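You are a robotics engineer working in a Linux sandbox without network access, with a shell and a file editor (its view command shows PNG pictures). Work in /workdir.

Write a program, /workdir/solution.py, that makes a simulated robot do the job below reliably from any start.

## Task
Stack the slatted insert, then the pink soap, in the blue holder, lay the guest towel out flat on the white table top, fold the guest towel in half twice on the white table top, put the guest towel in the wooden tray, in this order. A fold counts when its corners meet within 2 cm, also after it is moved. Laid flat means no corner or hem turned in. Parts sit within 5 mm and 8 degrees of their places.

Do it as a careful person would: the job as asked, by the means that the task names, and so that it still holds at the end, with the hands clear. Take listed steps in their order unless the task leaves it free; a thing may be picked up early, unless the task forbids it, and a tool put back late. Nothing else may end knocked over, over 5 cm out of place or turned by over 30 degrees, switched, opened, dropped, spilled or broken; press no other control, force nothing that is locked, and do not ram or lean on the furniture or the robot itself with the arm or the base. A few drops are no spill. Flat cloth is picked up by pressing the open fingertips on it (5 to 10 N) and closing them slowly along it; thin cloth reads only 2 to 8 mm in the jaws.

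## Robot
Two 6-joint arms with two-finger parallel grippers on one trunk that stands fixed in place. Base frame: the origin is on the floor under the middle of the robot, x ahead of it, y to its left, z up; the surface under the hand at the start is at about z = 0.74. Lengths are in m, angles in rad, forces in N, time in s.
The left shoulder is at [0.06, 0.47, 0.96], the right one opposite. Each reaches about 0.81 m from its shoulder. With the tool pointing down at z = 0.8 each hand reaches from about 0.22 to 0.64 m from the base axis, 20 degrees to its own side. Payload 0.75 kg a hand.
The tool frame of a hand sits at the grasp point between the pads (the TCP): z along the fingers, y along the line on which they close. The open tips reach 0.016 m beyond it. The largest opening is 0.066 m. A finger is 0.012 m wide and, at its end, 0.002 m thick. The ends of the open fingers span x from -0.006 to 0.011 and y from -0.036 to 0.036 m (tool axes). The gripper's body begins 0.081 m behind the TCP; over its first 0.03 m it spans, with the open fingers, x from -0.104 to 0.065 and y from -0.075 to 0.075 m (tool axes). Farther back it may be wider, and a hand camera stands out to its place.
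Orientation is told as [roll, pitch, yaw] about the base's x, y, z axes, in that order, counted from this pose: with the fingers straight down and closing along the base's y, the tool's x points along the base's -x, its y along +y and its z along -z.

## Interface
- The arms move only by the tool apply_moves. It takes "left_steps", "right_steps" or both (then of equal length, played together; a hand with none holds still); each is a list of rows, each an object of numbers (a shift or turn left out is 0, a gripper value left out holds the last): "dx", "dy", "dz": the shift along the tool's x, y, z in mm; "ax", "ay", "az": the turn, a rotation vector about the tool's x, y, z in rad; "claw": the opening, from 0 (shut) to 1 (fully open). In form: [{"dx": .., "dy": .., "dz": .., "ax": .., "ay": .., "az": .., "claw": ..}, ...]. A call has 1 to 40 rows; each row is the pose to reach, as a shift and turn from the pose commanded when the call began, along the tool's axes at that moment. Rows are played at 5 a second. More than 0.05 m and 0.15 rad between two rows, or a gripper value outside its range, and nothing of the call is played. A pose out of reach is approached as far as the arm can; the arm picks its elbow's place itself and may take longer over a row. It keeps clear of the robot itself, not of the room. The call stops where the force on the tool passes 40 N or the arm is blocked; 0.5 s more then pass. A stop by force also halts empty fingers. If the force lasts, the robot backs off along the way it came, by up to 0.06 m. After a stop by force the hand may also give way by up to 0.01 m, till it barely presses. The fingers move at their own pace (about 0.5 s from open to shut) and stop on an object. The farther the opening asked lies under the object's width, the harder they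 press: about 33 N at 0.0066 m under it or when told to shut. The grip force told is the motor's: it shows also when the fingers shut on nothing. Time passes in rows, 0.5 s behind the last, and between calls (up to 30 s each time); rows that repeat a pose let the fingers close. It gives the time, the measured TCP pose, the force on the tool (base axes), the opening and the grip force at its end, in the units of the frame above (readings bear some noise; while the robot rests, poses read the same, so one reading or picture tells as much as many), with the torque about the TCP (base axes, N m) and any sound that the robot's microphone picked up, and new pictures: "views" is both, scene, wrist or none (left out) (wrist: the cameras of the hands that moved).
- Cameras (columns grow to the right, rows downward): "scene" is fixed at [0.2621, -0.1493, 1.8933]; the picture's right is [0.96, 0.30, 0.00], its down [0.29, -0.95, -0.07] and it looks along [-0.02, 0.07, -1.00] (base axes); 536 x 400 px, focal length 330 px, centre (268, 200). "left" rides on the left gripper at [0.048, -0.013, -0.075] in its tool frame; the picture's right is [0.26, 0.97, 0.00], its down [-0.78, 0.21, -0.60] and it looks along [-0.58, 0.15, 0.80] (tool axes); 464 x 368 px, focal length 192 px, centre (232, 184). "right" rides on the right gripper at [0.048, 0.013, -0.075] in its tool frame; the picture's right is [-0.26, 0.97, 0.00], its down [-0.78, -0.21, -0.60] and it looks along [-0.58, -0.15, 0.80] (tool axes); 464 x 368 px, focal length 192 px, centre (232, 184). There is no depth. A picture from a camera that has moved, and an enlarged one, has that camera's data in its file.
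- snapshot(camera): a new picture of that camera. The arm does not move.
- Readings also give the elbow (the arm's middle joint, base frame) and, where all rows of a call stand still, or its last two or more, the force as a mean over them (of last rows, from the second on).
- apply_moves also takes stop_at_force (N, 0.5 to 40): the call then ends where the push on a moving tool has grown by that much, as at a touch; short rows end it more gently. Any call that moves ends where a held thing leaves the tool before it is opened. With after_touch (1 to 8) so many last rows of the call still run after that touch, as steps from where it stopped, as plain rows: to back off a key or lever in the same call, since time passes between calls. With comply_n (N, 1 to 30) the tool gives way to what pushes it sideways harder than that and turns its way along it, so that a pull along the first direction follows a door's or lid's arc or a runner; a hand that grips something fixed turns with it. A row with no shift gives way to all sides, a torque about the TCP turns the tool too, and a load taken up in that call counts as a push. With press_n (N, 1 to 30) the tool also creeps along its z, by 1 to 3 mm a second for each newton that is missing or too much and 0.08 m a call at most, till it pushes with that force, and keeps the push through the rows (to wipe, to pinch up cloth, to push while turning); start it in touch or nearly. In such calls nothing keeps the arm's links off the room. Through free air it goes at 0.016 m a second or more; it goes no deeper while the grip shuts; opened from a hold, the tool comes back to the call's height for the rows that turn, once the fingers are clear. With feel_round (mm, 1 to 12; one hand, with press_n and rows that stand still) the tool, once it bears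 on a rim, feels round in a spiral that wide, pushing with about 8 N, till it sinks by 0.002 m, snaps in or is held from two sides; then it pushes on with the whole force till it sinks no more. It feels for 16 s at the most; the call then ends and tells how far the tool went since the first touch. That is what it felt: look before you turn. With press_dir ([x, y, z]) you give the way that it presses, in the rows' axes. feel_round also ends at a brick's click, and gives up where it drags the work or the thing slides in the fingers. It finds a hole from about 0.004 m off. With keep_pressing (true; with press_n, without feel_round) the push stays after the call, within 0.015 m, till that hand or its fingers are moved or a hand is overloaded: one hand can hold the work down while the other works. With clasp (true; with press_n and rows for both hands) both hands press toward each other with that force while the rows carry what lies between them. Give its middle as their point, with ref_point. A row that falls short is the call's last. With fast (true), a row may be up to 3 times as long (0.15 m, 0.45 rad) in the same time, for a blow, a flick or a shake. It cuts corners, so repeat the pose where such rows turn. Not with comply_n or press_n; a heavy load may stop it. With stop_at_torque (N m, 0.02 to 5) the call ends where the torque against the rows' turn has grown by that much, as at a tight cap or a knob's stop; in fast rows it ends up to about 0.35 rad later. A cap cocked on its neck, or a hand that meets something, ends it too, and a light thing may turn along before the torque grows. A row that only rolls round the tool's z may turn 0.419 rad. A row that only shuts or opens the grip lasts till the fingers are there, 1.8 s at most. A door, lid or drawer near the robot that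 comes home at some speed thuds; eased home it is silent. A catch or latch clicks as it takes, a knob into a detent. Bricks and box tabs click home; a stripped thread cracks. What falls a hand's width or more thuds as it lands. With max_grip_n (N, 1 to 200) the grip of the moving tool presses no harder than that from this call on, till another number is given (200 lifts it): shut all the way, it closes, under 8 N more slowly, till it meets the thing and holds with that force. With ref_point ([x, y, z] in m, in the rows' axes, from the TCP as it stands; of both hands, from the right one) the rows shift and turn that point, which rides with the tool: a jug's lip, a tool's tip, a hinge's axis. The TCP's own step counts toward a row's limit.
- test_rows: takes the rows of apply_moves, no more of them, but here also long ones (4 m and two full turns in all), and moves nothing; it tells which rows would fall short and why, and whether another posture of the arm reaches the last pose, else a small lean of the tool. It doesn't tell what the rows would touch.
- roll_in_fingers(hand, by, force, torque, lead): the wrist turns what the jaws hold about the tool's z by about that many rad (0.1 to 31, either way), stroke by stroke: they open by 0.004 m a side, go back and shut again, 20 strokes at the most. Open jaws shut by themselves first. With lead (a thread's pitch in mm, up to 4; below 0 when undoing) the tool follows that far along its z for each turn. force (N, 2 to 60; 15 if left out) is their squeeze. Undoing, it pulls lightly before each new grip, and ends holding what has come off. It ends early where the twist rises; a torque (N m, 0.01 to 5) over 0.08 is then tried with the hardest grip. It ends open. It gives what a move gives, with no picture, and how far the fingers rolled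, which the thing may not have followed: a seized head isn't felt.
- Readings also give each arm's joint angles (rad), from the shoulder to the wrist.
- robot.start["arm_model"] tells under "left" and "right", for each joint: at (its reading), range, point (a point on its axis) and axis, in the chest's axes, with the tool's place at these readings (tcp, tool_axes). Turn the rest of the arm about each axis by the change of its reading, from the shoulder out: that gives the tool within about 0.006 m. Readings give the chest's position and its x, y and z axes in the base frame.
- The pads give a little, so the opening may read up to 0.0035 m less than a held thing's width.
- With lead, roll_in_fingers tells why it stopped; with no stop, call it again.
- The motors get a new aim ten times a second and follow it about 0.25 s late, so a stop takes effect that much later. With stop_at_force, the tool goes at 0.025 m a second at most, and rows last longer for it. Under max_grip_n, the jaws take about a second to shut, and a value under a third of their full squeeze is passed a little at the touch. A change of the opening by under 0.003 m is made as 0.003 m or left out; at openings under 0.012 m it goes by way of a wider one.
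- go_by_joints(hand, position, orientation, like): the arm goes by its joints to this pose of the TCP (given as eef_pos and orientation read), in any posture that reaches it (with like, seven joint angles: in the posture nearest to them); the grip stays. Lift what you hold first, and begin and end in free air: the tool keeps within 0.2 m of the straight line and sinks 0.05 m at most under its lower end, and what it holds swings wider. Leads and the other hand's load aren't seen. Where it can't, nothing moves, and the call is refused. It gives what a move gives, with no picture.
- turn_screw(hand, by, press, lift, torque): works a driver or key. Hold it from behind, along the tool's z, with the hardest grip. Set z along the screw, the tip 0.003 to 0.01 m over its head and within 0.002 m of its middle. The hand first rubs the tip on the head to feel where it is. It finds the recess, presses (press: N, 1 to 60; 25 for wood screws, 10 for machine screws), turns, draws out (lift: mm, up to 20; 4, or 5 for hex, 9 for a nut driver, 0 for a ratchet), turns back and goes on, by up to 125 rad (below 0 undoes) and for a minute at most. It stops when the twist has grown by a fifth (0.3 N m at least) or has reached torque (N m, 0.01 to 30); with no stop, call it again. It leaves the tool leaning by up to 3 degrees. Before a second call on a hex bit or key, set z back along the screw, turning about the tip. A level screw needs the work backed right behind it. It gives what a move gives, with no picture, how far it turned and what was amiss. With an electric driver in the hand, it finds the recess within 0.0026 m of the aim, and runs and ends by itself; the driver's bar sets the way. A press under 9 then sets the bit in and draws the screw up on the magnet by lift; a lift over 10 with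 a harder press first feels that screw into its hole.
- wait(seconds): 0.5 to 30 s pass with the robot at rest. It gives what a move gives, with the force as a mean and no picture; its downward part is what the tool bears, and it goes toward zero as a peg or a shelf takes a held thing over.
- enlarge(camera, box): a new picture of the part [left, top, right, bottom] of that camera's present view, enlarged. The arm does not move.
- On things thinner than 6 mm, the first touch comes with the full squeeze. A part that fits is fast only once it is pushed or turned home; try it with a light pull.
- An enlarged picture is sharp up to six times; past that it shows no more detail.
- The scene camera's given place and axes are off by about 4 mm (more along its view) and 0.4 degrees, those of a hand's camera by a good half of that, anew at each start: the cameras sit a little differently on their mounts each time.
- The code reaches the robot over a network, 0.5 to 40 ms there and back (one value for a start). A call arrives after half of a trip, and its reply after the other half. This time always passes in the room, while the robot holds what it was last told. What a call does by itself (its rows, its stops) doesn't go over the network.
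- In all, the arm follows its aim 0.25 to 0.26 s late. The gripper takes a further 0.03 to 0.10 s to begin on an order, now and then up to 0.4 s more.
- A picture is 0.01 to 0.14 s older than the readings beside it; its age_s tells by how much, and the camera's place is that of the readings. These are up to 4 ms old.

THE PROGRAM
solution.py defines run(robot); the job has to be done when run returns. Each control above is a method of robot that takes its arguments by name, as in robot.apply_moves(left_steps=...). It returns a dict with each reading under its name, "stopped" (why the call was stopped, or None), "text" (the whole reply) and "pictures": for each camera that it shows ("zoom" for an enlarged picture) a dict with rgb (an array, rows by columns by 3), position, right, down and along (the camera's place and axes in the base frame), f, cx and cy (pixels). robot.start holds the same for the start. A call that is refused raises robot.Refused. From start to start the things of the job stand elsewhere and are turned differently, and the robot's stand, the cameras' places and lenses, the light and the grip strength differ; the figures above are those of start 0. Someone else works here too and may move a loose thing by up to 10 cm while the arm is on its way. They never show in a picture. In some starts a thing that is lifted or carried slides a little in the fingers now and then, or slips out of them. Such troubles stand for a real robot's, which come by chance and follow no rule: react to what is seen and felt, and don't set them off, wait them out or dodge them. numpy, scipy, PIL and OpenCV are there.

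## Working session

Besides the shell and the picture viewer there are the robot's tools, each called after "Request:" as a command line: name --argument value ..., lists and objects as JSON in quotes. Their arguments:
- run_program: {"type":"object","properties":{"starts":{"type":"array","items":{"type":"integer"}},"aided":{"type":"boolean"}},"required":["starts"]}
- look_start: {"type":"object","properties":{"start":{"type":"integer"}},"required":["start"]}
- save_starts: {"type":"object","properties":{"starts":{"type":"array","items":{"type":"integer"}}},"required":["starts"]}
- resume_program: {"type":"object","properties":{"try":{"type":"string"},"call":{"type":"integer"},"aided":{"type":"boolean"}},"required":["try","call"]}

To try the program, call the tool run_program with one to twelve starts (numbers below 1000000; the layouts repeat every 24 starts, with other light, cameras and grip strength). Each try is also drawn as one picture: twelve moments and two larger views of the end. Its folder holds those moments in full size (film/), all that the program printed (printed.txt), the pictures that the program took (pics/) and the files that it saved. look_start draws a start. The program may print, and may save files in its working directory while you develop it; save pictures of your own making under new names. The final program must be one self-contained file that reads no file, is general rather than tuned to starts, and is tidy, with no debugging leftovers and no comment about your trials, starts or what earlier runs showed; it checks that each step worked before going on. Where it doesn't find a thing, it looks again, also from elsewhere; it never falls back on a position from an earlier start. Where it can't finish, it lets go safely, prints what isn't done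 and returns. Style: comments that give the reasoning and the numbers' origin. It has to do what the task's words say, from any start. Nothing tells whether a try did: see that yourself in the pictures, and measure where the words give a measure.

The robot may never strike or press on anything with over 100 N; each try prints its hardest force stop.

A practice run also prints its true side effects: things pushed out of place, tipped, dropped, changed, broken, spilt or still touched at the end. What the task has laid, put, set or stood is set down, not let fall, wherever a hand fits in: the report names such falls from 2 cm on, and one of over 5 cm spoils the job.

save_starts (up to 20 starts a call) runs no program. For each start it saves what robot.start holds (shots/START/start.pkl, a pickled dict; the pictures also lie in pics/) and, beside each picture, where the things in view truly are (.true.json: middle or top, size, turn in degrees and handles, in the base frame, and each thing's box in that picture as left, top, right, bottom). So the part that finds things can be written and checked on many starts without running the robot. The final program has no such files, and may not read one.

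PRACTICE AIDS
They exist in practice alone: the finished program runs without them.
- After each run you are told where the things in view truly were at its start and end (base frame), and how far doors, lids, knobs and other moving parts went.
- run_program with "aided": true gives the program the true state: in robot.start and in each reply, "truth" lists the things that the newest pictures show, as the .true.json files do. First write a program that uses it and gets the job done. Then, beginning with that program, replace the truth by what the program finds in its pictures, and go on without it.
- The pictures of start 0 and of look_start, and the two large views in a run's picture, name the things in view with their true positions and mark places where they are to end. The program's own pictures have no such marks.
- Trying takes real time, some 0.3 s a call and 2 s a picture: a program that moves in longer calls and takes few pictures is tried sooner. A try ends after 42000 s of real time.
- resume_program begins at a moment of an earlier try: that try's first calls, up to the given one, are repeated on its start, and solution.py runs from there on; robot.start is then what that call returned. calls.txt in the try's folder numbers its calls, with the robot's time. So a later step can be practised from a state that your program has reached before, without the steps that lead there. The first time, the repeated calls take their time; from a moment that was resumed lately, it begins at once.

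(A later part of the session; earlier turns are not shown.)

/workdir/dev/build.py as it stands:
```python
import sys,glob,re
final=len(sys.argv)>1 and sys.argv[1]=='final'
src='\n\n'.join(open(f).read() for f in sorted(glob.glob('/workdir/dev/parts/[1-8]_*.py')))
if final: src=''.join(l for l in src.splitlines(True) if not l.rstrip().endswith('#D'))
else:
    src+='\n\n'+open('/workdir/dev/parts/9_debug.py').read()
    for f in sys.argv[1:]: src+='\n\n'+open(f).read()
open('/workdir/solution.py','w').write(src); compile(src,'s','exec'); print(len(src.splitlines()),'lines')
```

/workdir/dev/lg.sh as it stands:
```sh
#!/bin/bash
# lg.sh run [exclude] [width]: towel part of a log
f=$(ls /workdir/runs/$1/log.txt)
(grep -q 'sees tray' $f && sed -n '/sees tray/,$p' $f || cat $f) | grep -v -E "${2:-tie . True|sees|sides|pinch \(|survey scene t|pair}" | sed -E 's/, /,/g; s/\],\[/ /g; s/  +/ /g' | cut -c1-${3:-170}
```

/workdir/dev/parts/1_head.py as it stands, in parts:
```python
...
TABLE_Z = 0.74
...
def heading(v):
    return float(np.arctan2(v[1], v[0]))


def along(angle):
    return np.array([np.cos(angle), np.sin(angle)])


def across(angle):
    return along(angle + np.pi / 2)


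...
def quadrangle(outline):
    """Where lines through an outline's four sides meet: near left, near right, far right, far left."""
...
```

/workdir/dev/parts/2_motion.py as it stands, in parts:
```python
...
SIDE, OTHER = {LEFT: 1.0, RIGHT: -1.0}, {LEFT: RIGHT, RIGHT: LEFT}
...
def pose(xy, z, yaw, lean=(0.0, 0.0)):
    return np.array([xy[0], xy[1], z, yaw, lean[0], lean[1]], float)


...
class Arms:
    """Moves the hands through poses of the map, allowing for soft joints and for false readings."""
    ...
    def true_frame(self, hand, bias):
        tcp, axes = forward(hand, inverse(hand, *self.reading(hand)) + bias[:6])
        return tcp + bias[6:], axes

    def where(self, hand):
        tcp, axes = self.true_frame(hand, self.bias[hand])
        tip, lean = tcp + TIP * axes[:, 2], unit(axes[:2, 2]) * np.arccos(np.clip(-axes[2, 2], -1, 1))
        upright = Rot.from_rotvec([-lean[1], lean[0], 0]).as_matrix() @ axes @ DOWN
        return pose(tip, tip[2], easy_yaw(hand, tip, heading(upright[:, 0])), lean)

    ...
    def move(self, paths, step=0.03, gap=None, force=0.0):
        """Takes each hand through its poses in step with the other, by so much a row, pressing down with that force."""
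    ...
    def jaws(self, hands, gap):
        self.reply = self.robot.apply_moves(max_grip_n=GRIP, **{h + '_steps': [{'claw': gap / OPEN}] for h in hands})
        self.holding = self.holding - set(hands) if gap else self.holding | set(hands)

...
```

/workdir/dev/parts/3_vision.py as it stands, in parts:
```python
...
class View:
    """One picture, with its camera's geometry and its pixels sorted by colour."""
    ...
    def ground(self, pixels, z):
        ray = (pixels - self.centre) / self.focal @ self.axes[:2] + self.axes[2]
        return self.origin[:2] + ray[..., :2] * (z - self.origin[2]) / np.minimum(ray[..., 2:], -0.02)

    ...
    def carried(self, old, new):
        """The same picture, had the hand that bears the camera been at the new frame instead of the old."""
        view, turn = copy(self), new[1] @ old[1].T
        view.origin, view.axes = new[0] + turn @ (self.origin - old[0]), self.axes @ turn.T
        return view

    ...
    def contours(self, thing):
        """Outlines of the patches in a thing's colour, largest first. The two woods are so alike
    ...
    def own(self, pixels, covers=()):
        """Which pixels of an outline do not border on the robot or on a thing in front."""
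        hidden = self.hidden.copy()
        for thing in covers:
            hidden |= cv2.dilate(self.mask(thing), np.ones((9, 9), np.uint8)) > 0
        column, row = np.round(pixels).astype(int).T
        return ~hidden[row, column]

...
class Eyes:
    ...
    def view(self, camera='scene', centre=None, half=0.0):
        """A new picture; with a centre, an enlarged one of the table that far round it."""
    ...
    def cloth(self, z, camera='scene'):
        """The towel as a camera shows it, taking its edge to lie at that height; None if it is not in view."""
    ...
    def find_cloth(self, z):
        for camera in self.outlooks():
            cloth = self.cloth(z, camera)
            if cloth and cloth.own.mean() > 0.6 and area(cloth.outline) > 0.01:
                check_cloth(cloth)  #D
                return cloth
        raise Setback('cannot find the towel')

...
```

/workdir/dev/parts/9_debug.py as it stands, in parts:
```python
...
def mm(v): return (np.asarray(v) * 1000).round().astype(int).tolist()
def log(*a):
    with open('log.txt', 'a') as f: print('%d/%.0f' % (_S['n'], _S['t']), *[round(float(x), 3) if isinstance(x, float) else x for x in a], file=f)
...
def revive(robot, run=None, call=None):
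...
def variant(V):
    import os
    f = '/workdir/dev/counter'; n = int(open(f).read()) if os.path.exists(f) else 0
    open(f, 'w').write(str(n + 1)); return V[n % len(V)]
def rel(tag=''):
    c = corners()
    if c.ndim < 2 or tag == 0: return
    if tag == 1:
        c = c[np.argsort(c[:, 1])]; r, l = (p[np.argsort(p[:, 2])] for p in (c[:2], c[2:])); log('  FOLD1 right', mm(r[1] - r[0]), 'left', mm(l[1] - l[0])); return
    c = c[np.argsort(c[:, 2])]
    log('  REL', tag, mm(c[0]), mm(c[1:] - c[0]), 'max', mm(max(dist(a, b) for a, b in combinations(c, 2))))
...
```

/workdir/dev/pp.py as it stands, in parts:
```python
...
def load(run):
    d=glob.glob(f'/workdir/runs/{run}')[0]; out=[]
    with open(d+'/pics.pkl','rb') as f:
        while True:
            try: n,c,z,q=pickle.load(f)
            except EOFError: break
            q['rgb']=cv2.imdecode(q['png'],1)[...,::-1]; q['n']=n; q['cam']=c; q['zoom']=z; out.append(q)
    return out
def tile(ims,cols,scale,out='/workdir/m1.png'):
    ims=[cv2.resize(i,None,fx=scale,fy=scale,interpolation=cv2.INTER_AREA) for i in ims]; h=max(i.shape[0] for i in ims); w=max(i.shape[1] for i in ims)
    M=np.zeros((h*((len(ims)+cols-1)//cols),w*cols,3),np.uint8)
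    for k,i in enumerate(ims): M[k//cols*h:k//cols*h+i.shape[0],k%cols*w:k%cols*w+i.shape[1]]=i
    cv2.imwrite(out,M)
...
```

View /workdir/m1.png

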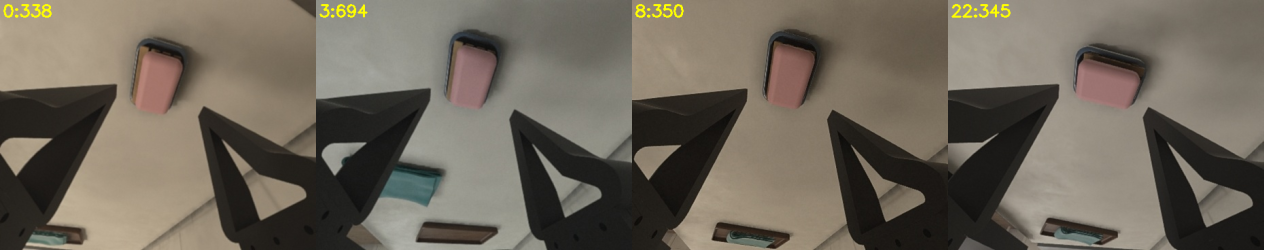

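```bash
cd /workdir && grep '!!' runs/137_start8/log.txt | cut -c100-; grep -A12 '^306' runs/137_start3/log.txt | sed -E 's/, /,/g' | cut -c1-120 | head -4; for s in 0 3 22; do grep -B6 -A1 ' down' runs/137_start$s/log.txt | grep -A3 bare | head -4| sed -E 's/, /,/g; s/ e\[[^]]*\]//g; s/  +/ /g' | cut -c1-90 | tr '\n' ' '; echo; done
for r in 135_start6 136_start17 137_start0 137_start8 137_start22 137_start3; do echo $r; grep -B3 -A3 ' lower' runs/$r/log.txt | grep -E 'pinch|gaps|lower|cloth' | sed -E 's/, /,/g; s/\],\[/ /g; s/  +/ /g'; done; python3 - <<'F'
import sys,re; sys.path.insert(0,'/workdir/dev'); from pp import *
ims=[]
for r in '135_start6 136_start17 137_start0 137_start8 137_start22 137_start3'.split():
    n=int([l for l in open(f'runs/{r}/log.txt') if ' lower' in l][0].split('/')[0])
    ims+=[bgr({**q,'rgb':q['rgb'][:260,40:424]},r[-2:]+q['cam'][0]) for q in load(r) if n-1<=q['n']<=n]
tile(ims,4,.8)
F
```

```text
 measured one [] [ 0.06  0.25  0.97 -1.2   0.    0.  ] [ 0.145  0.299  0.968 -1.258 -0.005  0.004]
306/414 survey scene t [566,-242,-283] 0.99 e[2,6,14]
306/414   extent [376,492] -1264
308/418   tie l True [-3,1,-3,16,-15,-8] rest [0,1] 65
317/431 cloth 0.246 [397,200,-1546] [200,141] TRUE 0.27 [[456,105,743],[469,115,761],[467,100,754],[465,105,747]]
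46/58 bare 0.0 53/64 held [1,1,7] 0.71 56/66 down [-1,0,2,1,-1,0] 0.049 [1.0,-0.2,0.6] 62/74 survey scene h [585,402,-1430] 0.90 i [583,401,-1431] 1.00 s [577,23,567] 0.96 
83/110 bare 0.0 90/115 held [1,7,-21] 0.41 95/119 down [1,0,6,0,4,-1] 0.049 [-1.5,1.0,11.1] 101/127 survey scene h [562,437,1437] 0.83 i [562,429,1436] 0.97 s [661,380,-1064] 0.94 
81/110 bare 0.0 87/114 held [-3,-2,-1] 0.83 92/118 down [2,1,3,-1,12,-4] 0.049 [0.6,-1.5,2.5] 98/126 survey scene h [583,359,-189] 0.63 i [586,360,-186] 0.99 s [457,256,236] 0.95 
135_start6
336/476 pinch ('l',[527,194,740,-2346,0,0 0,1,1],9.4) ('r',[531,-183,740,2366,0,0 -1,-2,-1],4.2)
338/482 gaps [27,23]
343/490 lower [[472,191 461,-202]] [[452,-196,748 464,200,748 402,198,811 404,-178,810]]
350/501 cloth 0.501 [399,-5,1560] [403,146] TRUE 0.51 [[452,-198,744 464,200,747 459,192,751 462,-191,753]]
136_start17
296/437 pinch ('l',[514,269,740,-2344,0,0 -3,1,-4],7.7) ('r',[518,-104,740,2368,0,0 -2,-3,-1],10.5)
298/443 gaps [34,19]
303/452 lower [[455,283 468,-103]] [[475,-104,749 468,291,747 421,284,815 417,-101,813]]
310/462 cloth 0.485 [395,87,-1528] [394,139] TRUE 0.51 [[475,-105,746 468,291,746 456,287,749 478,-104,752]]
137_start0
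239/355 pinch ('l',[507,195,740,-2305,0,0 -5,2,-6],9.1) ('r',[526,-181,740,2407,0,0 1,-3,-1],5.5)
241/361 gaps [23,23]
246/370 lower [[445,212 464,-182]] [[414,-195,820 417,188,819 448,209,745 466,-187,744]]
253/380 cloth 0.497 [388,11,-1546] [401,144] TRUE 0.52 [[464,-189,756 452,203,752 446,210,744 467,-187,743]]
137_start8
236/354 pinch ('l',[532,181,740,-2388,0,0 -3,1,-1],5.8) ('r',[520,-181,740,2324,0,0 1,-6,1],10.2)
238/360 gaps [41,19]
243/369 lower [[425,210 456,-181]] [[415,193,825 420,-202,809 461,-188,744 428,209,743]]
250/378 cloth 0.484 [383,11,-1501] [395,142] TRUE 0.51 [[436,203,745 469,-186,745 461,-188,743 428,209,743]]
137_start22
236/334 pinch ('l',[520,208,740,-2326,0,0 -1,6,-3],8.2) ('r',[531,-156,740,2387,0,0 -1,-1,3],6.0)
238/339 gaps [28,32]
243/348 lower [[464,212 451,-182]] [[447,-195,746 466,202,743 414,206,815 408,-183,809]]
250/358 cloth 0.491 [395,16,1544] [399,145] TRUE 0.51 [[446,-196,745 466,201,743 465,194,749 460,-193,743]]
137_start3
258/360 pinch ('l',[515,301,740,-2360,0,0 -1,1,2],6.6) ('r',[513,-61,740,2012,-171,362 0,-4,6],7.9)
260/365 gaps [44,22]
265/374 lower [[438,316 459,-71]] [[458,-76,745 439,320,745 416,314,816 409,-71,817]]
272/384 cloth 0.48 [387,120,-1514] [395,141] TRUE 0.51 [[458,-76,744 439,320,744 443,317,748 467,-76,747]]
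```

View /workdir/m1.png

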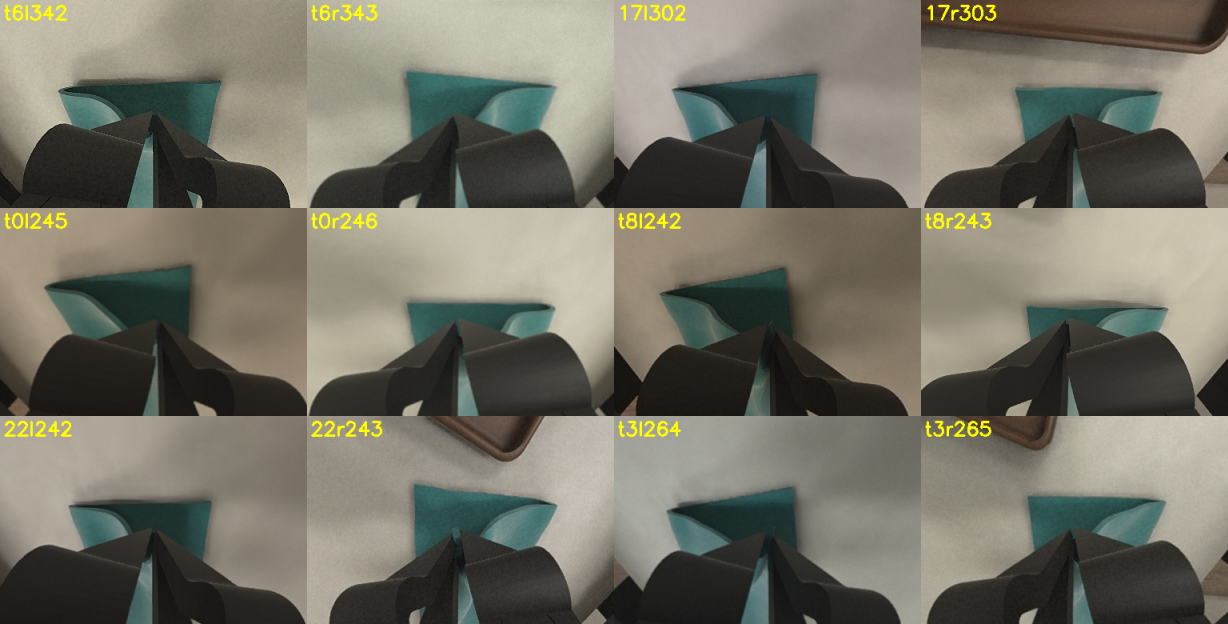

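```bash
cd /workdir
for r in 136_start17 137_start0 137_start8 137_start22 137_start3; do echo $r; sed -n '/FOLD1/,/REL/p' runs/$r/log.txt | grep -E 'pinch|tie|end|peek (shut|low)' | sed -E 's/, /,/g; s/\],\[/ /g; s/  +/ /g'; done; python3 - <<'F'
import sys,re; sys.path.insert(0,'/workdir/dev'); from pp import *
ims=[]
for r in '137_start0 137_start8 137_start3'.split():
    ns=[int(l.split('/')[0]) for l in open(f'runs/{r}/log.txt') if ' peek' in l]; P={q['n']:q for q in load(r)}
    ims+=[cv2.resize(bgr(P[n],r[-2:]+' '),(400,330)) for n in (ns[0]-2+1,ns[0],ns[1],ns[2]-1,ns[3]-1,ns[3],ns[4]-1,ns[4])]
tile(ims,4,.78)
F
```

```text
136_start17
312/466 tie l True [1,-4,1,-14,-5,-1] rest [0,2] 87
319/472 pinch ('l',[394,264,746,-1535,29,-799 0,1,4],19.5)
322/476 peek shut [392,266,749,-1583,15,-772] [-2,2,-1,-48,-13,27] [[474,-101,746 443,296,744 436,291,749 478,-101,751]]
326/479 end [395,123] -1.53 0.011
334/484 peek low [396,158,789,-1529,-34,644] [-3,-1,-1,0,-8,-6] [[470,128,746 409,229,801 426,203,814 473,128,751]]
137_start0
255/384 tie l True [5,-6,5,2,2,-13] rest [1,2] 94
264/392 pinch ('l',[387,191,746,-1537,27,-800 0,3,2],13.4)
267/396 peek shut [386,193,748,-1584,14,-774] [-1,2,-1,-47,-13,26] [[463,-186,755 425,204,748 421,206,743 465,-183,743]]
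271/399 end [385,120] -1.586 0.01
279/404 peek low [391,152,791,-1587,12,644] [-1,-3,1,-1,2,-6] [[451,106,755 420,187,798 408,198,806 453,109,743]]
137_start8
252/382 tie l True [0,-2,4,-11,3,1] rest [1,2] 94
260/389 pinch ('l',[378,188,746,-1516,44,-799 2,1,6],13.4)
263/394 peek shut [379,190,752,-1564,39,-771] [0,2,0,-48,-5,28] [[404,209,747 467,-177,745 458,-179,743 401,211,743]]
267/398 end [392,118] -1.585 0.008
275/402 peek low [396,151,791,-1579,7,644] [-2,-1,1,6,-2,-6] [[423,182,790 461,101,745 452,100,743 418,188,800]]
137_start22
252/361 tie l True [4,-8,0,-4,-1,-5] rest [1,1] 87
261/369 pinch ('l',[406,194,746,-1609,-31,-799 -1,4,-3],17.3)
264/373 peek shut [399,197,742,-1669,-60,-761] [-8,3,0,-60,-29,39] [[447,-193,745 440,201,743 443,198,748 461,-190,743]]
268/377 end [410,116] -1.541 0.009
276/382 peek low [412,150,789,-1540,-23,647] [-4,-2,-1,1,-3,-2] [[459,102,745 418,191,795 440,179,800 473,105,743]]
137_start3
274/387 tie l True [0,-4,-1,-18,-6,5] rest [1,2] 94
281/394 pinch ('l',[385,295,746,-1525,37,-799 0,4,5],17.7)
284/398 peek shut [385,298,751,-1571,31,-767] [1,4,-2,-46,-6,32] [[457,-70,744 412,324,742 419,323,748 466,-70,747]]
288/402 end [400,112] -1.542 0.012
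296/406 peek low [409,144,797,-1536,0,636] [4,-4,7,6,19,-13] [[456,105,744 407,193,798 422,187,806 464,105,747]]
```

View /workdir/m1.png

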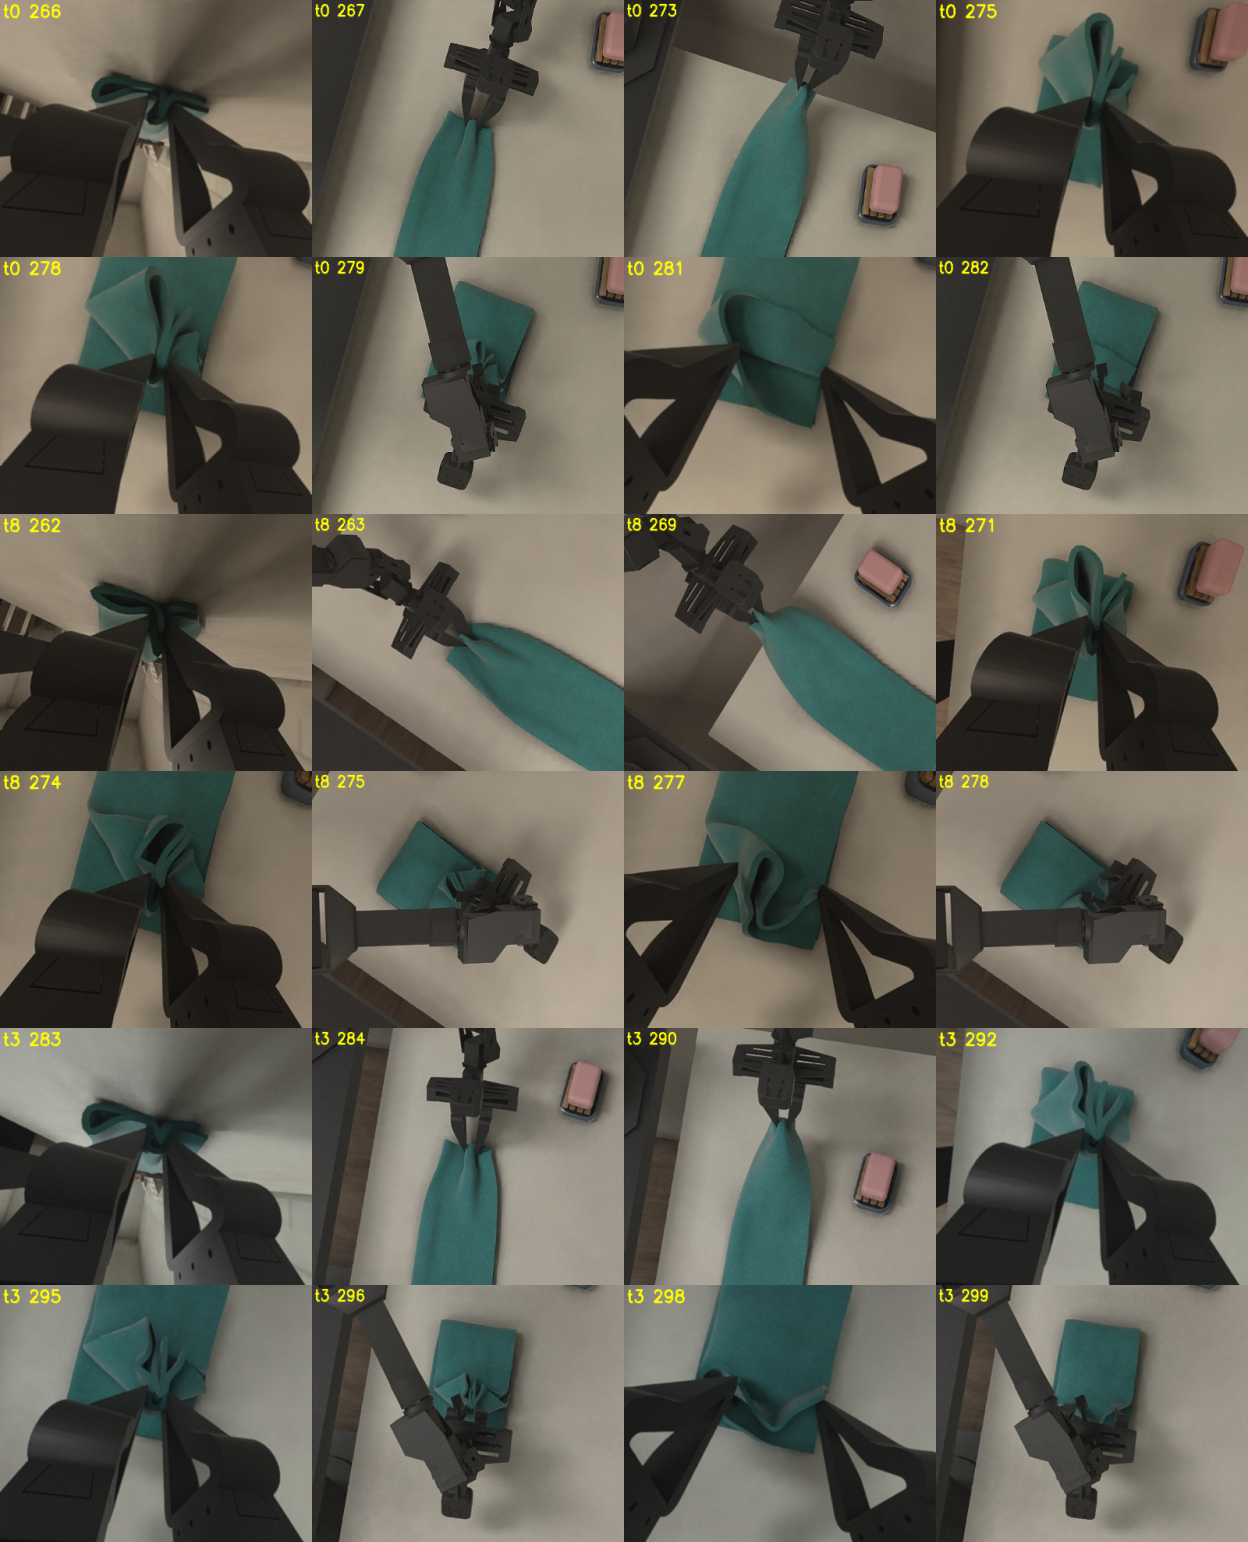

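```bash
cd /workdir && cat > dev/off.py <<'F'
import sys,re,pickle; sys.path[:0]=['/workdir/dev','/workdir']; from pp import *; from solution import *
def state(r,call):
    with open(glob.glob(f'/workdir/runs/{r}')[0]+'/state.pkl','rb') as f:
        while True:
            n,a,o=pickle.load(f)
            if n==call: return a,o
def wview(r,n,P):
    "wrist view in map coordinates, and the hand's pose"
    a,o=state(r,n); q=P[n]; h=q['cam']; v=View(q,o[0]['white'].get(h))
    m=np.array([[.26,.97,0],[-.78,.21,-.6],[-.58,.15,.8]])*([[1,1,1]]*3 if h==LEFT else [[-1,1,1],[1,-1,1],[1,-1,1]]); u,_,vt=np.linalg.svd(m); m=u@vt
    axes=v.axes.T@m; tcp=v.origin-axes@[.048,-.013*SIDE[h],-.075]
    A=Arms.__new__(Arms); A.bias=a['bias']; A.reading=lambda h:(tcp,axes)
    return v.carried((tcp,axes),A.true_frame(h,A.bias[h])),A.where(h)
def sview(r,n,P):
    k=max(m for m in P if m<=n and not P[m]['zoom']); return View(P[n],state(r,k)[1][0]['white']['scene'])
def calls(r,word): return [int(l.split('/')[0]) for l in open(glob.glob(f'/workdir/runs/{r}')[0]+'/log.txt') if word in l]
F
cat > dev/t9.py <<'F'
from off import *
for r,res in (('136_start17',4.5),('137_start0',-11),('137_start8',-5.5),('137_start22',6),('137_start3',7.5)):
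    P={q['n']:q for q in load(r)}; ns=calls(r,' peek'); out=[r,res]
    v,p=wview(r,ns[0]-1,P); s=sview(r,ns[0],P); g=s.ground(s.contours('towel')[0],.748)-p[:2]; u=g@along(p[3]+.047); w=g@across(p[3]+.047)
    k=(u>0)&(u<.03); out+=['shut: hand-centre',mm(-(w[k].min()+w[k].max())/2),'w',mm(np.ptp(w[k]))]
    for j in (3,4):
        v,p=wview(r,ns[j]-1,P); e=np.vstack(v.contours('towel')); e=e[v.own(e)]; g=v.ground(e,.748)-p[:2]; u=g@along(p[3]); w=g@across(p[3]); out+=['|']
        for lo,hi in ((-.08,-.05),(-.02,.02)):
            k=(u>lo)&(u<hi); L=np.median(w[k&(w<-.04)]); R=np.median(w[k&(w>.04)]); out+=[np.round([L*1e3,R*1e3,-(L+R)*500])]
        k=(u>.015)&(abs(w)<.05); out+=[np.round(np.percentile(u[k],80)*1000)]
    print(*out)
F
cd dev; python3 t9.py 2>/dev/null
```

```text
136_start17 4.5 shut: hand-centre 2 w 106 | [-71.  70.   1.] [-72.  60.   6.] 41.0 | [-72.  70.   1.] [-72.  78.  -3.] 49.0
137_start0 -11 shut: hand-centre 3 w 105 | [-77.  63.   7.] [-73.  60.   7.] 43.0 | [-76.  65.   6.] [-79.  59.  10.] 49.0
137_start8 -5.5 shut: hand-centre 2 w 100 | [-79.  64.   8.] [-78.  64.   7.] 48.0 | [-81.  63.   9.] [-79.  47.  16.] 59.0
137_start22 6 shut: hand-centre -2 w 110 | [-79.  60.   9.] [-78.  65.   7.] 46.0 | [-80.  59.  10.] [-82.  80.   1.] 53.0
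137_start3 7.5 shut: hand-centre 6 w 108 | [-80.  64.   8.] [-84.  56.  14.] 42.0 | [-80.  66.   7.] [-84.  64.  10.] 51.0
```

```bash
cd /workdir
cat >> dev/parts/9_debug.py <<'E'
def which(robot, points):
    h = next((t for t in robot.start.get('truth') or [] if t['name'] == 'white table top'), None); t = robot.start['time_s']
    def when(p): return next(float(re.findall(r'[\d.]+', l)[1]) for l in open(f'/workdir/runs/{p[0]}/calls.txt') if re.findall(r'\d+', l)[:1] == [str(p[1])])
    import re
    return min(points, key=lambda p: abs(when(p) - t))
E
sed -n 274,277p runs/137_start0/calls.txt | cut -c1-120
cat > dev/x8.py <<'E'
PTS = [('137_start0', 275), ('137_start8', 271), ('137_start3', 292), ('137_start22', 272), ('136_start17', 330)]
def run(robot):
    pt = which(robot, PTS); log(pt); arms, eyes, towel, stack = revive(robot, *pt)
    a = arms.aim[LEFT]; way = a[3]; right = a[:2] + along(way) * .12
    def S(ahead, z, pitch, side=0.): return pose(right + along(way) * ahead + across(way) * side, z, way, along(way) * pitch)
    arms.move({LEFT: S(-.035, .79, -.65)})
    arms.jaws([LEFT], .026); eyes.view(LEFT)
    arms.move({LEFT: S(0.0, 0.84, -0.45)}, step=0.01); eyes.view(LEFT)
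    arms.move({LEFT: S(-0.03, 0.92, 0.0)})
    eyes.find_cloth(TABLE_Z + .015); rel(2)
E
python3 dev/build.py dev/x8.py
```

```text
274 402.5 s apply_moves
275 402.6 s snapshot
276 402.6 s enlarge
277 403.9 s apply_moves
1374 lines
```

Request:
resume_program --try "137_start0" --call 275 --aided true

```text
start 0: the program ran to its end; ended at 413 s after 11 calls; force stops 0; side effects: none; picture: runs/138_start0/film.png
truly, at the start (base frame, m): soap holder middle [0.478, 0.13, 0.748], turned -152.0 degrees; slatted insert middle [0.543, 0.295, 0.748], turned 73.0 degrees; guest soap middle [0.577, 0.018, 0.753], turned -148.0 degrees; guest towel middle [0.325, 0.183, 0.761], its own corners [[0.334, 0.283, 0.743], [0.277, 0.161, 0.743], [0.27, 0.124, 0.796], [0.417, 0.272, 0.743]], 27% lying open; white table top top [0.52, -0.12, 0.74], turned -90.0 degrees; towel tray top [0.375, -0.436, 0.746], turned -82.0 degrees; wooden tray middle [0.375, -0.436, 0.751], turned -82.0 degrees
truly, at the end (base frame, m): soap holder middle [0.585, 0.396, 0.748], turned -82.0 degrees; slatted insert middle [0.582, 0.395, 0.754], turned 98.0 degrees; guest soap middle [0.586, 0.397, 0.776], turned -82.0 degrees; guest towel middle [0.389, 0.206, 0.751], its own corners [[0.452, 0.106, 0.754], [0.441, 0.105, 0.76], [0.44, 0.111, 0.766], [0.454, 0.109, 0.743]], 27% lying open; white table top top [0.52, -0.12, 0.74], turned -90.0 degrees; towel tray top [0.375, -0.436, 0.746], turned -82.0 degrees; wooden tray middle [0.375, -0.436, 0.751], turned -82.0 degrees
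```

Request:
resume_program --try "137_start8" --call 271 --aided true

```text
start 8: the program ran to its end; ended at 411 s after 11 calls; force stops 0; side effects: none; picture: runs/139_start8/film.png
truly, at the start (base frame, m): soap holder middle [0.545, 0.161, 0.748], turned -109.0 degrees; slatted insert middle [0.562, 0.308, 0.748], turned -36.0 degrees; guest soap middle [0.656, -0.129, 0.753], turned 147.0 degrees; guest towel middle [0.327, 0.184, 0.76], its own corners [[0.331, 0.287, 0.743], [0.28, 0.162, 0.743], [0.264, 0.058, 0.757], [0.417, 0.287, 0.743]], 29% lying open; white table top top [0.57, -0.17, 0.74], turned -90.0 degrees; towel tray top [0.561, -0.392, 0.746], turned -102.0 degrees
truly, at the end (base frame, m): soap holder middle [0.581, 0.355, 0.748], turned -91.0 degrees; slatted insert middle [0.581, 0.353, 0.754], turned -91.0 degrees; guest soap middle [0.582, 0.355, 0.776], turned 89.0 degrees; guest towel middle [0.394, 0.195, 0.753], its own corners [[0.454, 0.093, 0.756], [0.462, 0.102, 0.747], [0.452, 0.101, 0.743], [0.449, 0.103, 0.762]], 27% lying open; white table top top [0.57, -0.17, 0.74], turned -90.0 degrees; towel tray top [0.561, -0.392, 0.746], turned -102.0 degrees
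```

```bash
cd /workdir; ls runs | tail -3; for d in $(ls runs | tail -2); do dev/lg.sh $d cloth; done; python3 - <<'F'
import sys,os; sys.path.insert(0,'/workdir/dev'); from pp import *
ims=[]
for r in sorted(os.listdir('runs'))[-2:]:
    P=load(r); ims+=[cv2.resize(bgr(q,r[-1]+' '),(400,330)) for q in P if q['cam']!='scene' or q['zoom']]
tile(ims,6,.52)
F
```

```text
137_start8
138_start0
139_start8
0/0 ('137_start0',275)
286/413 REL 2 [454,109,743] [[-2,-3,11 -13,-4,17 -14,2,23]] max 14
0/0 ('137_start8',271)
282/411 REL 2 [452,101,743] [[10,1,4 2,-8,13 -3,2,19]] max 13
```

View /workdir/m1.png

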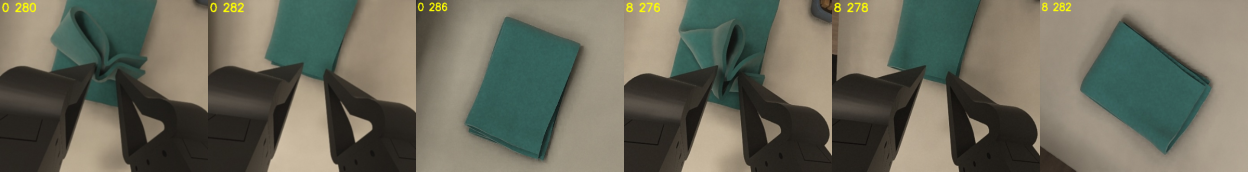

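```bash
cd /workdir
cat > dev/t9.py <<'F'
from off import *
ims=[]
for r,res in (('136_start17',4.5),('137_start0',-11),('137_start8',-5.5),('137_start22',6),('137_start3',7.5)):
    P={q['n']:q for q in load(r)}; ns=calls(r,' peek'); out=[r[4:],res]
    s=sview(r,calls(r,'  end')[0],P); g=s.ground(s.contours('towel')[0],.750); y0=g[:,1].min()
    def mid(g,y): k=abs(g[:,1]-y)<.008; x=g[k,0]; m=x.mean(); return np.median(x[x<m]),np.median(x[x>m])
    c0=np.mean(mid(g,y0+.03)); out+=['axis',[mm(np.mean(mid(g,y0+d))-c0) for d in (.08,.13,.18,.23,.28)],'w',[mm(np.ptp(mid(g,y0+d))) for d in (.03,.13,.23)]]
    for j in (1,2,3): out+=[mm(wview(r,ns[j]-1,P)[1][0]-c0)]
    s=sview(r,calls(r,'FOLD1')[0],P); g=s.ground(s.contours('towel')[0],.750); y0=g[:,1].min(); m=np.array([mid(g,y0+d) for d in (.03,.11,.2,.29,.37)])
    out+=['strip bow',mm((m-np.linspace(m[0],m[-1],5))[1:4].T)]
    print(*out)
    ims+=[cv2.resize(bgr(P[n],r[-2:]+' '),(330,330)) for n in (calls(r,'FOLD1')[0],ns[2],calls(r,'REL')[0])]
tile([ims[3*i+j] for j in range(3) for i in range(5)],5,.76)
F
cd dev; python3 t9.py 2>/dev/null
```

```text
start17 4.5 axis [-3, -3, -4, -2, 2] w [136, 136, 127] 0 -2 2 strip bow [[-3, -3, -4], [-1, 0, -1]]
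start0 -11 axis [1, 2, 5, 8, 10] w [137, 136, 134] 12 7 6 strip bow [[-4, -5, -6], [-3, -5, -4]]
start8 -5.5 axis [-1, 0, 2, 5, 12] w [135, 137, 138] 6 6 6 strip bow [[-6, -7, -4], [-2, 0, 2]]
start22 6 axis [-7, -12, -13, -10, -3] w [133, 136, 136] -9 6 7 strip bow [[-9, -11, -9], [-7, -4, 1]]
start3 7.5 axis [-3, -4, -4, -5, -3] w [136, 135, 130] 1 8 11 strip bow [[-5, -5, -6], [-3, -2, 0]]
```

View /workdir/m1.png

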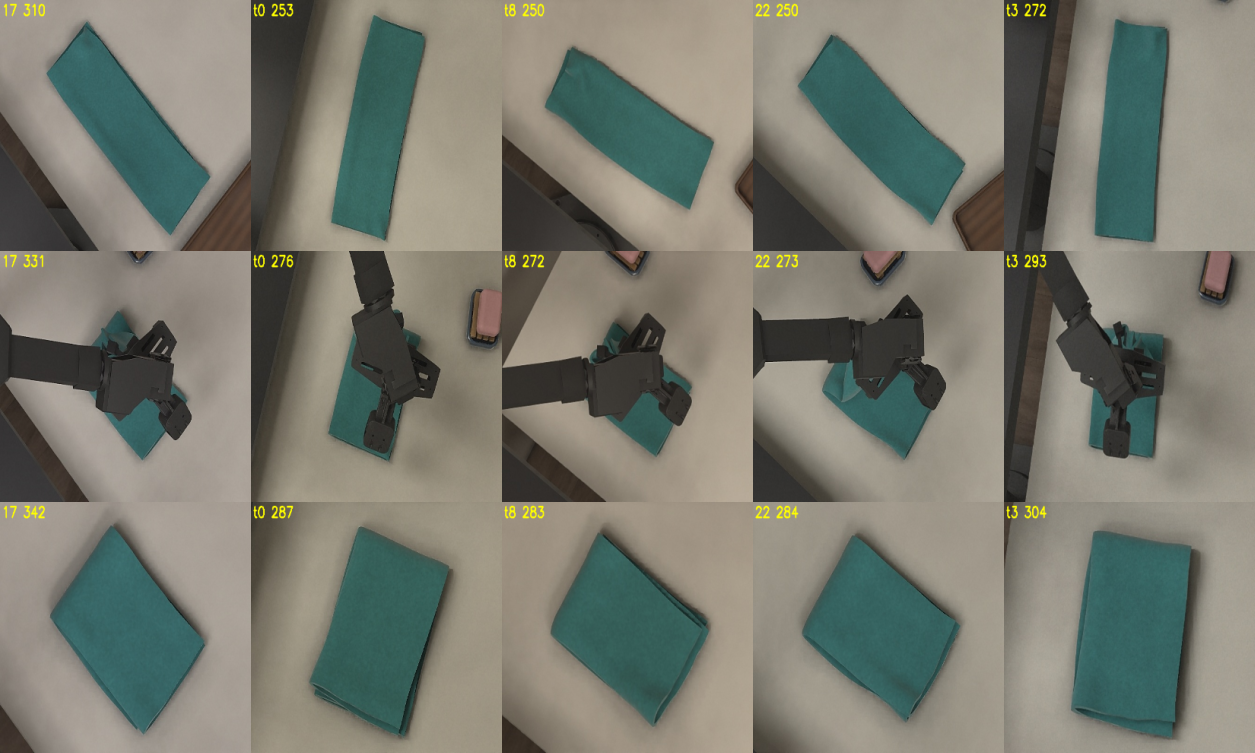

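```bash
cd /workdir && cat > dev/x8.py <<'E'
PTS = [('137_start0', 270), ('135_start6', 363), ('137_start8', 266), ('137_start3', 287), ('137_start22', 267), ('136_start17', 325)]
V = 'AACC'
def run(robot):
    pt = which(robot, PTS); v = variant(V); log(pt, v); arms, eyes, towel, stack = revive(robot, *pt)
    drawn = eyes.cloth(TABLE_Z + .01)
    near_left, near_right, far_right, far_left = quadrangle(drawn.outline[drawn.outline[:, 1] < drawn.outline[:, 1].min() + 0.12])
    right, way = (near_right + far_right) / 2, heading(far_right - near_right) - np.pi / 2
    def S(ahead, z, pitch, side=0.): return pose(right + along(way) * ahead + across(way) * (side + .006), z, way, along(way) * pitch)
    path = {'A': [(-.30, .83, .3), (-.22, .825, -.4), (-.12, .815, -.65), (-.035, .79, -.65)],
            'C': [(-0.30, 0.88, 0.3), (-0.20, 0.89, -0.2), (-0.12, 0.86, -0.5)] + [(-.07, .82, -.6, s) for s in (0, .04, -.033, .026, -.019, .012, 0)] + [(-.035, .79, -.65)]}[v]
    arms.move({LEFT: [S(*p) for p in path]}); eyes.view(LEFT)
    arms.jaws([LEFT], .04)
    arms.move({LEFT: S(0.0, 0.84, -0.45)}, step=0.01)
    arms.move({LEFT: S(-0.03, 0.92, 0.0)})
    eyes.find_cloth(TABLE_Z + .015); rel(2)
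E
cat > dev/last.sh <<'E'
#!/bin/bash
# last.sh n cols scale [exclude]: logs + wrist/zoom pictures of the last n runs
cd /workdir; for d in $(ls runs | tail -$1); do echo -n "$d "; dev/lg.sh $d "${4:-cloth|tie . True|sides|survey}"; done
python3 - $@ <<'F'
import sys,os; sys.path.insert(0,'/workdir/dev'); from pp import *
ims=[]
for r in sorted(os.listdir('runs'))[-int(sys.argv[1]):]:
    ims+=[cv2.resize(bgr(q,r[:3]+' '),(400,330)) for q in load(r) if q['cam']!='scene' or q['zoom']]
tile(ims,int(sys.argv[2]),float(sys.argv[3]))
F
E
chmod +x dev/last.sh; sed -n 362,364p runs/135_start6/calls.txt; echo 0 > dev/counter; python3 dev/build.py dev/x8.py
```

```text
362 519.9 s apply_moves
363 519.9 s snapshot
364 519.9 s enlarge
1379 lines
```

Request:
resume_program --try "137_start0" --call 270 --aided true

```text
start 0: the program ran to its end; ended at 412 s after 12 calls; force stops 0; side effects: none; picture: runs/140_start0/film.png
truly, at the start (base frame, m): soap holder middle [0.478, 0.13, 0.748], turned -152.0 degrees; slatted insert middle [0.543, 0.295, 0.748], turned 73.0 degrees; guest soap middle [0.577, 0.018, 0.753], turned -148.0 degrees; guest towel middle [0.325, 0.183, 0.761], its own corners [[0.334, 0.283, 0.743], [0.277, 0.161, 0.743], [0.27, 0.124, 0.796], [0.417, 0.272, 0.743]], 27% lying open; white table top top [0.52, -0.12, 0.74], turned -90.0 degrees; towel tray top [0.375, -0.436, 0.746], turned -82.0 degrees; wooden tray middle [0.375, -0.436, 0.751], turned -82.0 degrees
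truly, at the end (base frame, m): soap holder middle [0.585, 0.396, 0.748], turned -82.0 degrees; slatted insert middle [0.582, 0.395, 0.754], turned 98.0 degrees; guest soap middle [0.586, 0.397, 0.776], turned -82.0 degrees; guest towel middle [0.389, 0.207, 0.752], its own corners [[0.452, 0.108, 0.754], [0.441, 0.105, 0.76], [0.439, 0.111, 0.766], [0.454, 0.111, 0.743]], 27% lying open; white table top top [0.52, -0.12, 0.74], turned -90.0 degrees; towel tray top [0.375, -0.436, 0.746], turned -82.0 degrees; wooden tray middle [0.375, -0.436, 0.751], turned -82.0 degrees
```

Request:
resume_program --try "135_start6" --call 363 --aided true

```text
start 6: the program ran to its end; ended at 534 s after 12 calls; force stops 0; side effects: none; picture: runs/141_start6/film.png
truly, at the start (base frame, m): soap holder middle [0.526, 0.171, 0.748], turned 62.0 degrees; slatted insert middle [0.624, 0.336, 0.748], turned 39.0 degrees; guest soap middle [0.545, -0.054, 0.753], turned -126.0 degrees; guest towel middle [0.297, 0.215, 0.758], its own corners [[0.284, 0.311, 0.743], [0.249, 0.185, 0.743], [0.359, 0.044, 0.743], [0.371, 0.322, 0.743]], 34% lying open; white table top top [0.52, -0.12, 0.74], turned -90.0 degrees; towel tray top [0.433, -0.378, 0.746], turned -89.0 degrees; wooden tray middle [0.433, -0.378, 0.751], turned -89.0 degrees
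truly, at the end (base frame, m): soap holder middle [0.566, 0.427, 0.748], turned 63.0 degrees; slatted insert middle [0.566, 0.427, 0.754], turned 63.0 degrees; guest soap middle [0.566, 0.426, 0.776], turned 63.0 degrees; guest towel middle [0.394, 0.209, 0.753], its own corners [[0.452, 0.118, 0.743], [0.473, 0.121, 0.759], [0.476, 0.117, 0.752], [0.462, 0.123, 0.747]], 28% lying open; white table top top [0.52, -0.12, 0.74], turned -90.0 degrees; towel tray top [0.433, -0.378, 0.746], turned -89.0 degrees
```

Request:
resume_program --try "137_start0" --call 270 --aided true

```text
start 0: the program ran to its end; ended at 415 s after 12 calls; force stops 0; side effects: none; picture: runs/142_start0/film.png
truly, at the start (base frame, m): soap holder middle [0.478, 0.13, 0.748], turned -152.0 degrees; slatted insert middle [0.543, 0.295, 0.748], turned 73.0 degrees; guest soap middle [0.577, 0.018, 0.753], turned -148.0 degrees; guest towel middle [0.325, 0.183, 0.761], its own corners [[0.334, 0.283, 0.743], [0.277, 0.161, 0.743], [0.27, 0.124, 0.796], [0.417, 0.272, 0.743]], 27% lying open; white table top top [0.52, -0.12, 0.74], turned -90.0 degrees; towel tray top [0.375, -0.436, 0.746], turned -82.0 degrees; wooden tray middle [0.375, -0.436, 0.751], turned -82.0 degrees
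truly, at the end (base frame, m): soap holder middle [0.585, 0.396, 0.748], turned -82.0 degrees; slatted insert middle [0.582, 0.395, 0.754], turned 98.0 degrees; guest soap middle [0.586, 0.397, 0.776], turned -82.0 degrees; guest towel middle [0.39, 0.207, 0.751], its own corners [[0.452, 0.108, 0.755], [0.444, 0.105, 0.76], [0.444, 0.115, 0.766], [0.454, 0.111, 0.743]], 27% lying open; white table top top [0.52, -0.12, 0.74], turned -90.0 degrees; towel tray top [0.375, -0.436, 0.746], turned -82.0 degrees; wooden tray middle [0.375, -0.436, 0.751], turned -82.0 degrees
```

Request:
resume_program --try "135_start6" --call 363 --aided true

```text
start 6: the program ran to its end; ended at 536 s after 12 calls; force stops 0; side effects: none; picture: runs/143_start6/film.png
truly, at the start (base frame, m): soap holder middle [0.526, 0.171, 0.748], turned 62.0 degrees; slatted insert middle [0.624, 0.336, 0.748], turned 39.0 degrees; guest soap middle [0.545, -0.054, 0.753], turned -126.0 degrees; guest towel middle [0.297, 0.215, 0.758], its own corners [[0.284, 0.311, 0.743], [0.249, 0.185, 0.743], [0.359, 0.044, 0.743], [0.371, 0.322, 0.743]], 34% lying open; white table top top [0.52, -0.12, 0.74], turned -90.0 degrees; towel tray top [0.433, -0.378, 0.746], turned -89.0 degrees; wooden tray middle [0.433, -0.378, 0.751], turned -89.0 degrees
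truly, at the end (base frame, m): soap holder middle [0.566, 0.427, 0.748], turned 63.0 degrees; slatted insert middle [0.566, 0.427, 0.754], turned 63.0 degrees; guest soap middle [0.566, 0.426, 0.776], turned 63.0 degrees; guest towel middle [0.395, 0.209, 0.753], its own corners [[0.451, 0.118, 0.743], [0.477, 0.124, 0.756], [0.478, 0.118, 0.749], [0.46, 0.124, 0.746]], 28% lying open; white table top top [0.52, -0.12, 0.74], turned -90.0 degrees; towel tray top [0.433, -0.378, 0.746], turned -89.0 degrees
```

```bash
cd /workdir; dev/last.sh 4 6 .52
```

```text
140_start0 0/0 ('137_start0',270) A
282/412 REL 2 [454,111,743] [[-2,-3,11 -13,-6,17 -15,0,23]] max 15
141_start6 0/0 ('135_start6',363) A
375/534 REL 2 [452,118,743] [[10,5,4 24,-1,9 21,3,16]] max 24
142_start0 0/0 ('137_start0',270) C
282/415 REL 2 [454,111,743] [[-2,-3,12 -10,-6,17 -10,4,23]] max 12
143_start6 0/0 ('135_start6',363) C
375/536 REL 2 [451,118,743] [[9,6,3 27,0,6 26,6,13]] max 27
```

View /workdir/m1.png

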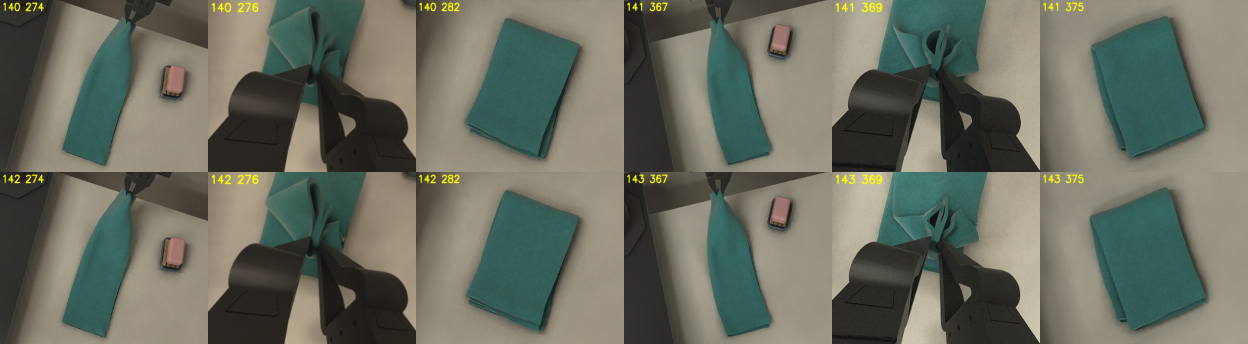

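```bash
cd /workdir
python3 - <<'E'
s=open('dev/x8.py').read()
s=s.replace("V = 'AACC'","V = [.012, -.014]").replace("(side + .006)","(side + .006 + v)").replace("]}[v]","]}['A']")
open('dev/x8.py','w').write(s)
E
echo 0 > dev/counter; python3 dev/build.py dev/x8.py
```

```text
1379 lines
```

Request:
resume_program --try "137_start0" --call 270 --aided true

```text
start 0: the program ran to its end; ended at 412 s after 12 calls; force stops 0; side effects: none; picture: runs/144_start0/film.png
truly, at the start (base frame, m): soap holder middle [0.478, 0.13, 0.748], turned -152.0 degrees; slatted insert middle [0.543, 0.295, 0.748], turned 73.0 degrees; guest soap middle [0.577, 0.018, 0.753], turned -148.0 degrees; guest towel middle [0.325, 0.183, 0.761], its own corners [[0.334, 0.283, 0.743], [0.277, 0.161, 0.743], [0.27, 0.124, 0.796], [0.417, 0.272, 0.743]], 27% lying open; white table top top [0.52, -0.12, 0.74], turned -90.0 degrees; towel tray top [0.375, -0.436, 0.746], turned -82.0 degrees; wooden tray middle [0.375, -0.436, 0.751], turned -82.0 degrees
truly, at the end (base frame, m): soap holder middle [0.585, 0.396, 0.748], turned -82.0 degrees; slatted insert middle [0.582, 0.395, 0.754], turned 98.0 degrees; guest soap middle [0.586, 0.397, 0.776], turned -82.0 degrees; guest towel middle [0.392, 0.207, 0.752], its own corners [[0.452, 0.107, 0.754], [0.453, 0.108, 0.76], [0.452, 0.115, 0.767], [0.454, 0.11, 0.743]], 27% lying open; white table top top [0.52, -0.12, 0.74], turned -90.0 degrees; towel tray top [0.375, -0.436, 0.746], turned -82.0 degrees; wooden tray middle [0.375, -0.436, 0.751], turned -82.0 degrees
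```

Request:
resume_program --try "135_start6" --call 363 --aided true

```text
start 6: the program ran to its end; ended at 533 s after 12 calls; force stops 0; side effects: none; picture: runs/145_start6/film.png
truly, at the start (base frame, m): soap holder middle [0.526, 0.171, 0.748], turned 62.0 degrees; slatted insert middle [0.624, 0.336, 0.748], turned 39.0 degrees; guest soap middle [0.545, -0.054, 0.753], turned -126.0 degrees; guest towel middle [0.297, 0.215, 0.758], its own corners [[0.284, 0.311, 0.743], [0.249, 0.185, 0.743], [0.359, 0.044, 0.743], [0.371, 0.322, 0.743]], 34% lying open; white table top top [0.52, -0.12, 0.74], turned -90.0 degrees; towel tray top [0.433, -0.378, 0.746], turned -89.0 degrees; wooden tray middle [0.433, -0.378, 0.751], turned -89.0 degrees
truly, at the end (base frame, m): soap holder middle [0.566, 0.427, 0.748], turned 63.0 degrees; slatted insert middle [0.566, 0.427, 0.754], turned 63.0 degrees; guest soap middle [0.566, 0.426, 0.776], turned 63.0 degrees; guest towel middle [0.389, 0.208, 0.753], its own corners [[0.454, 0.116, 0.743], [0.364, 0.204, 0.769], [0.46, 0.109, 0.752], [0.463, 0.122, 0.748]], 26% lying open; white table top top [0.52, -0.12, 0.74], turned -90.0 degrees; towel tray top [0.433, -0.378, 0.746], turned -89.0 degrees
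```

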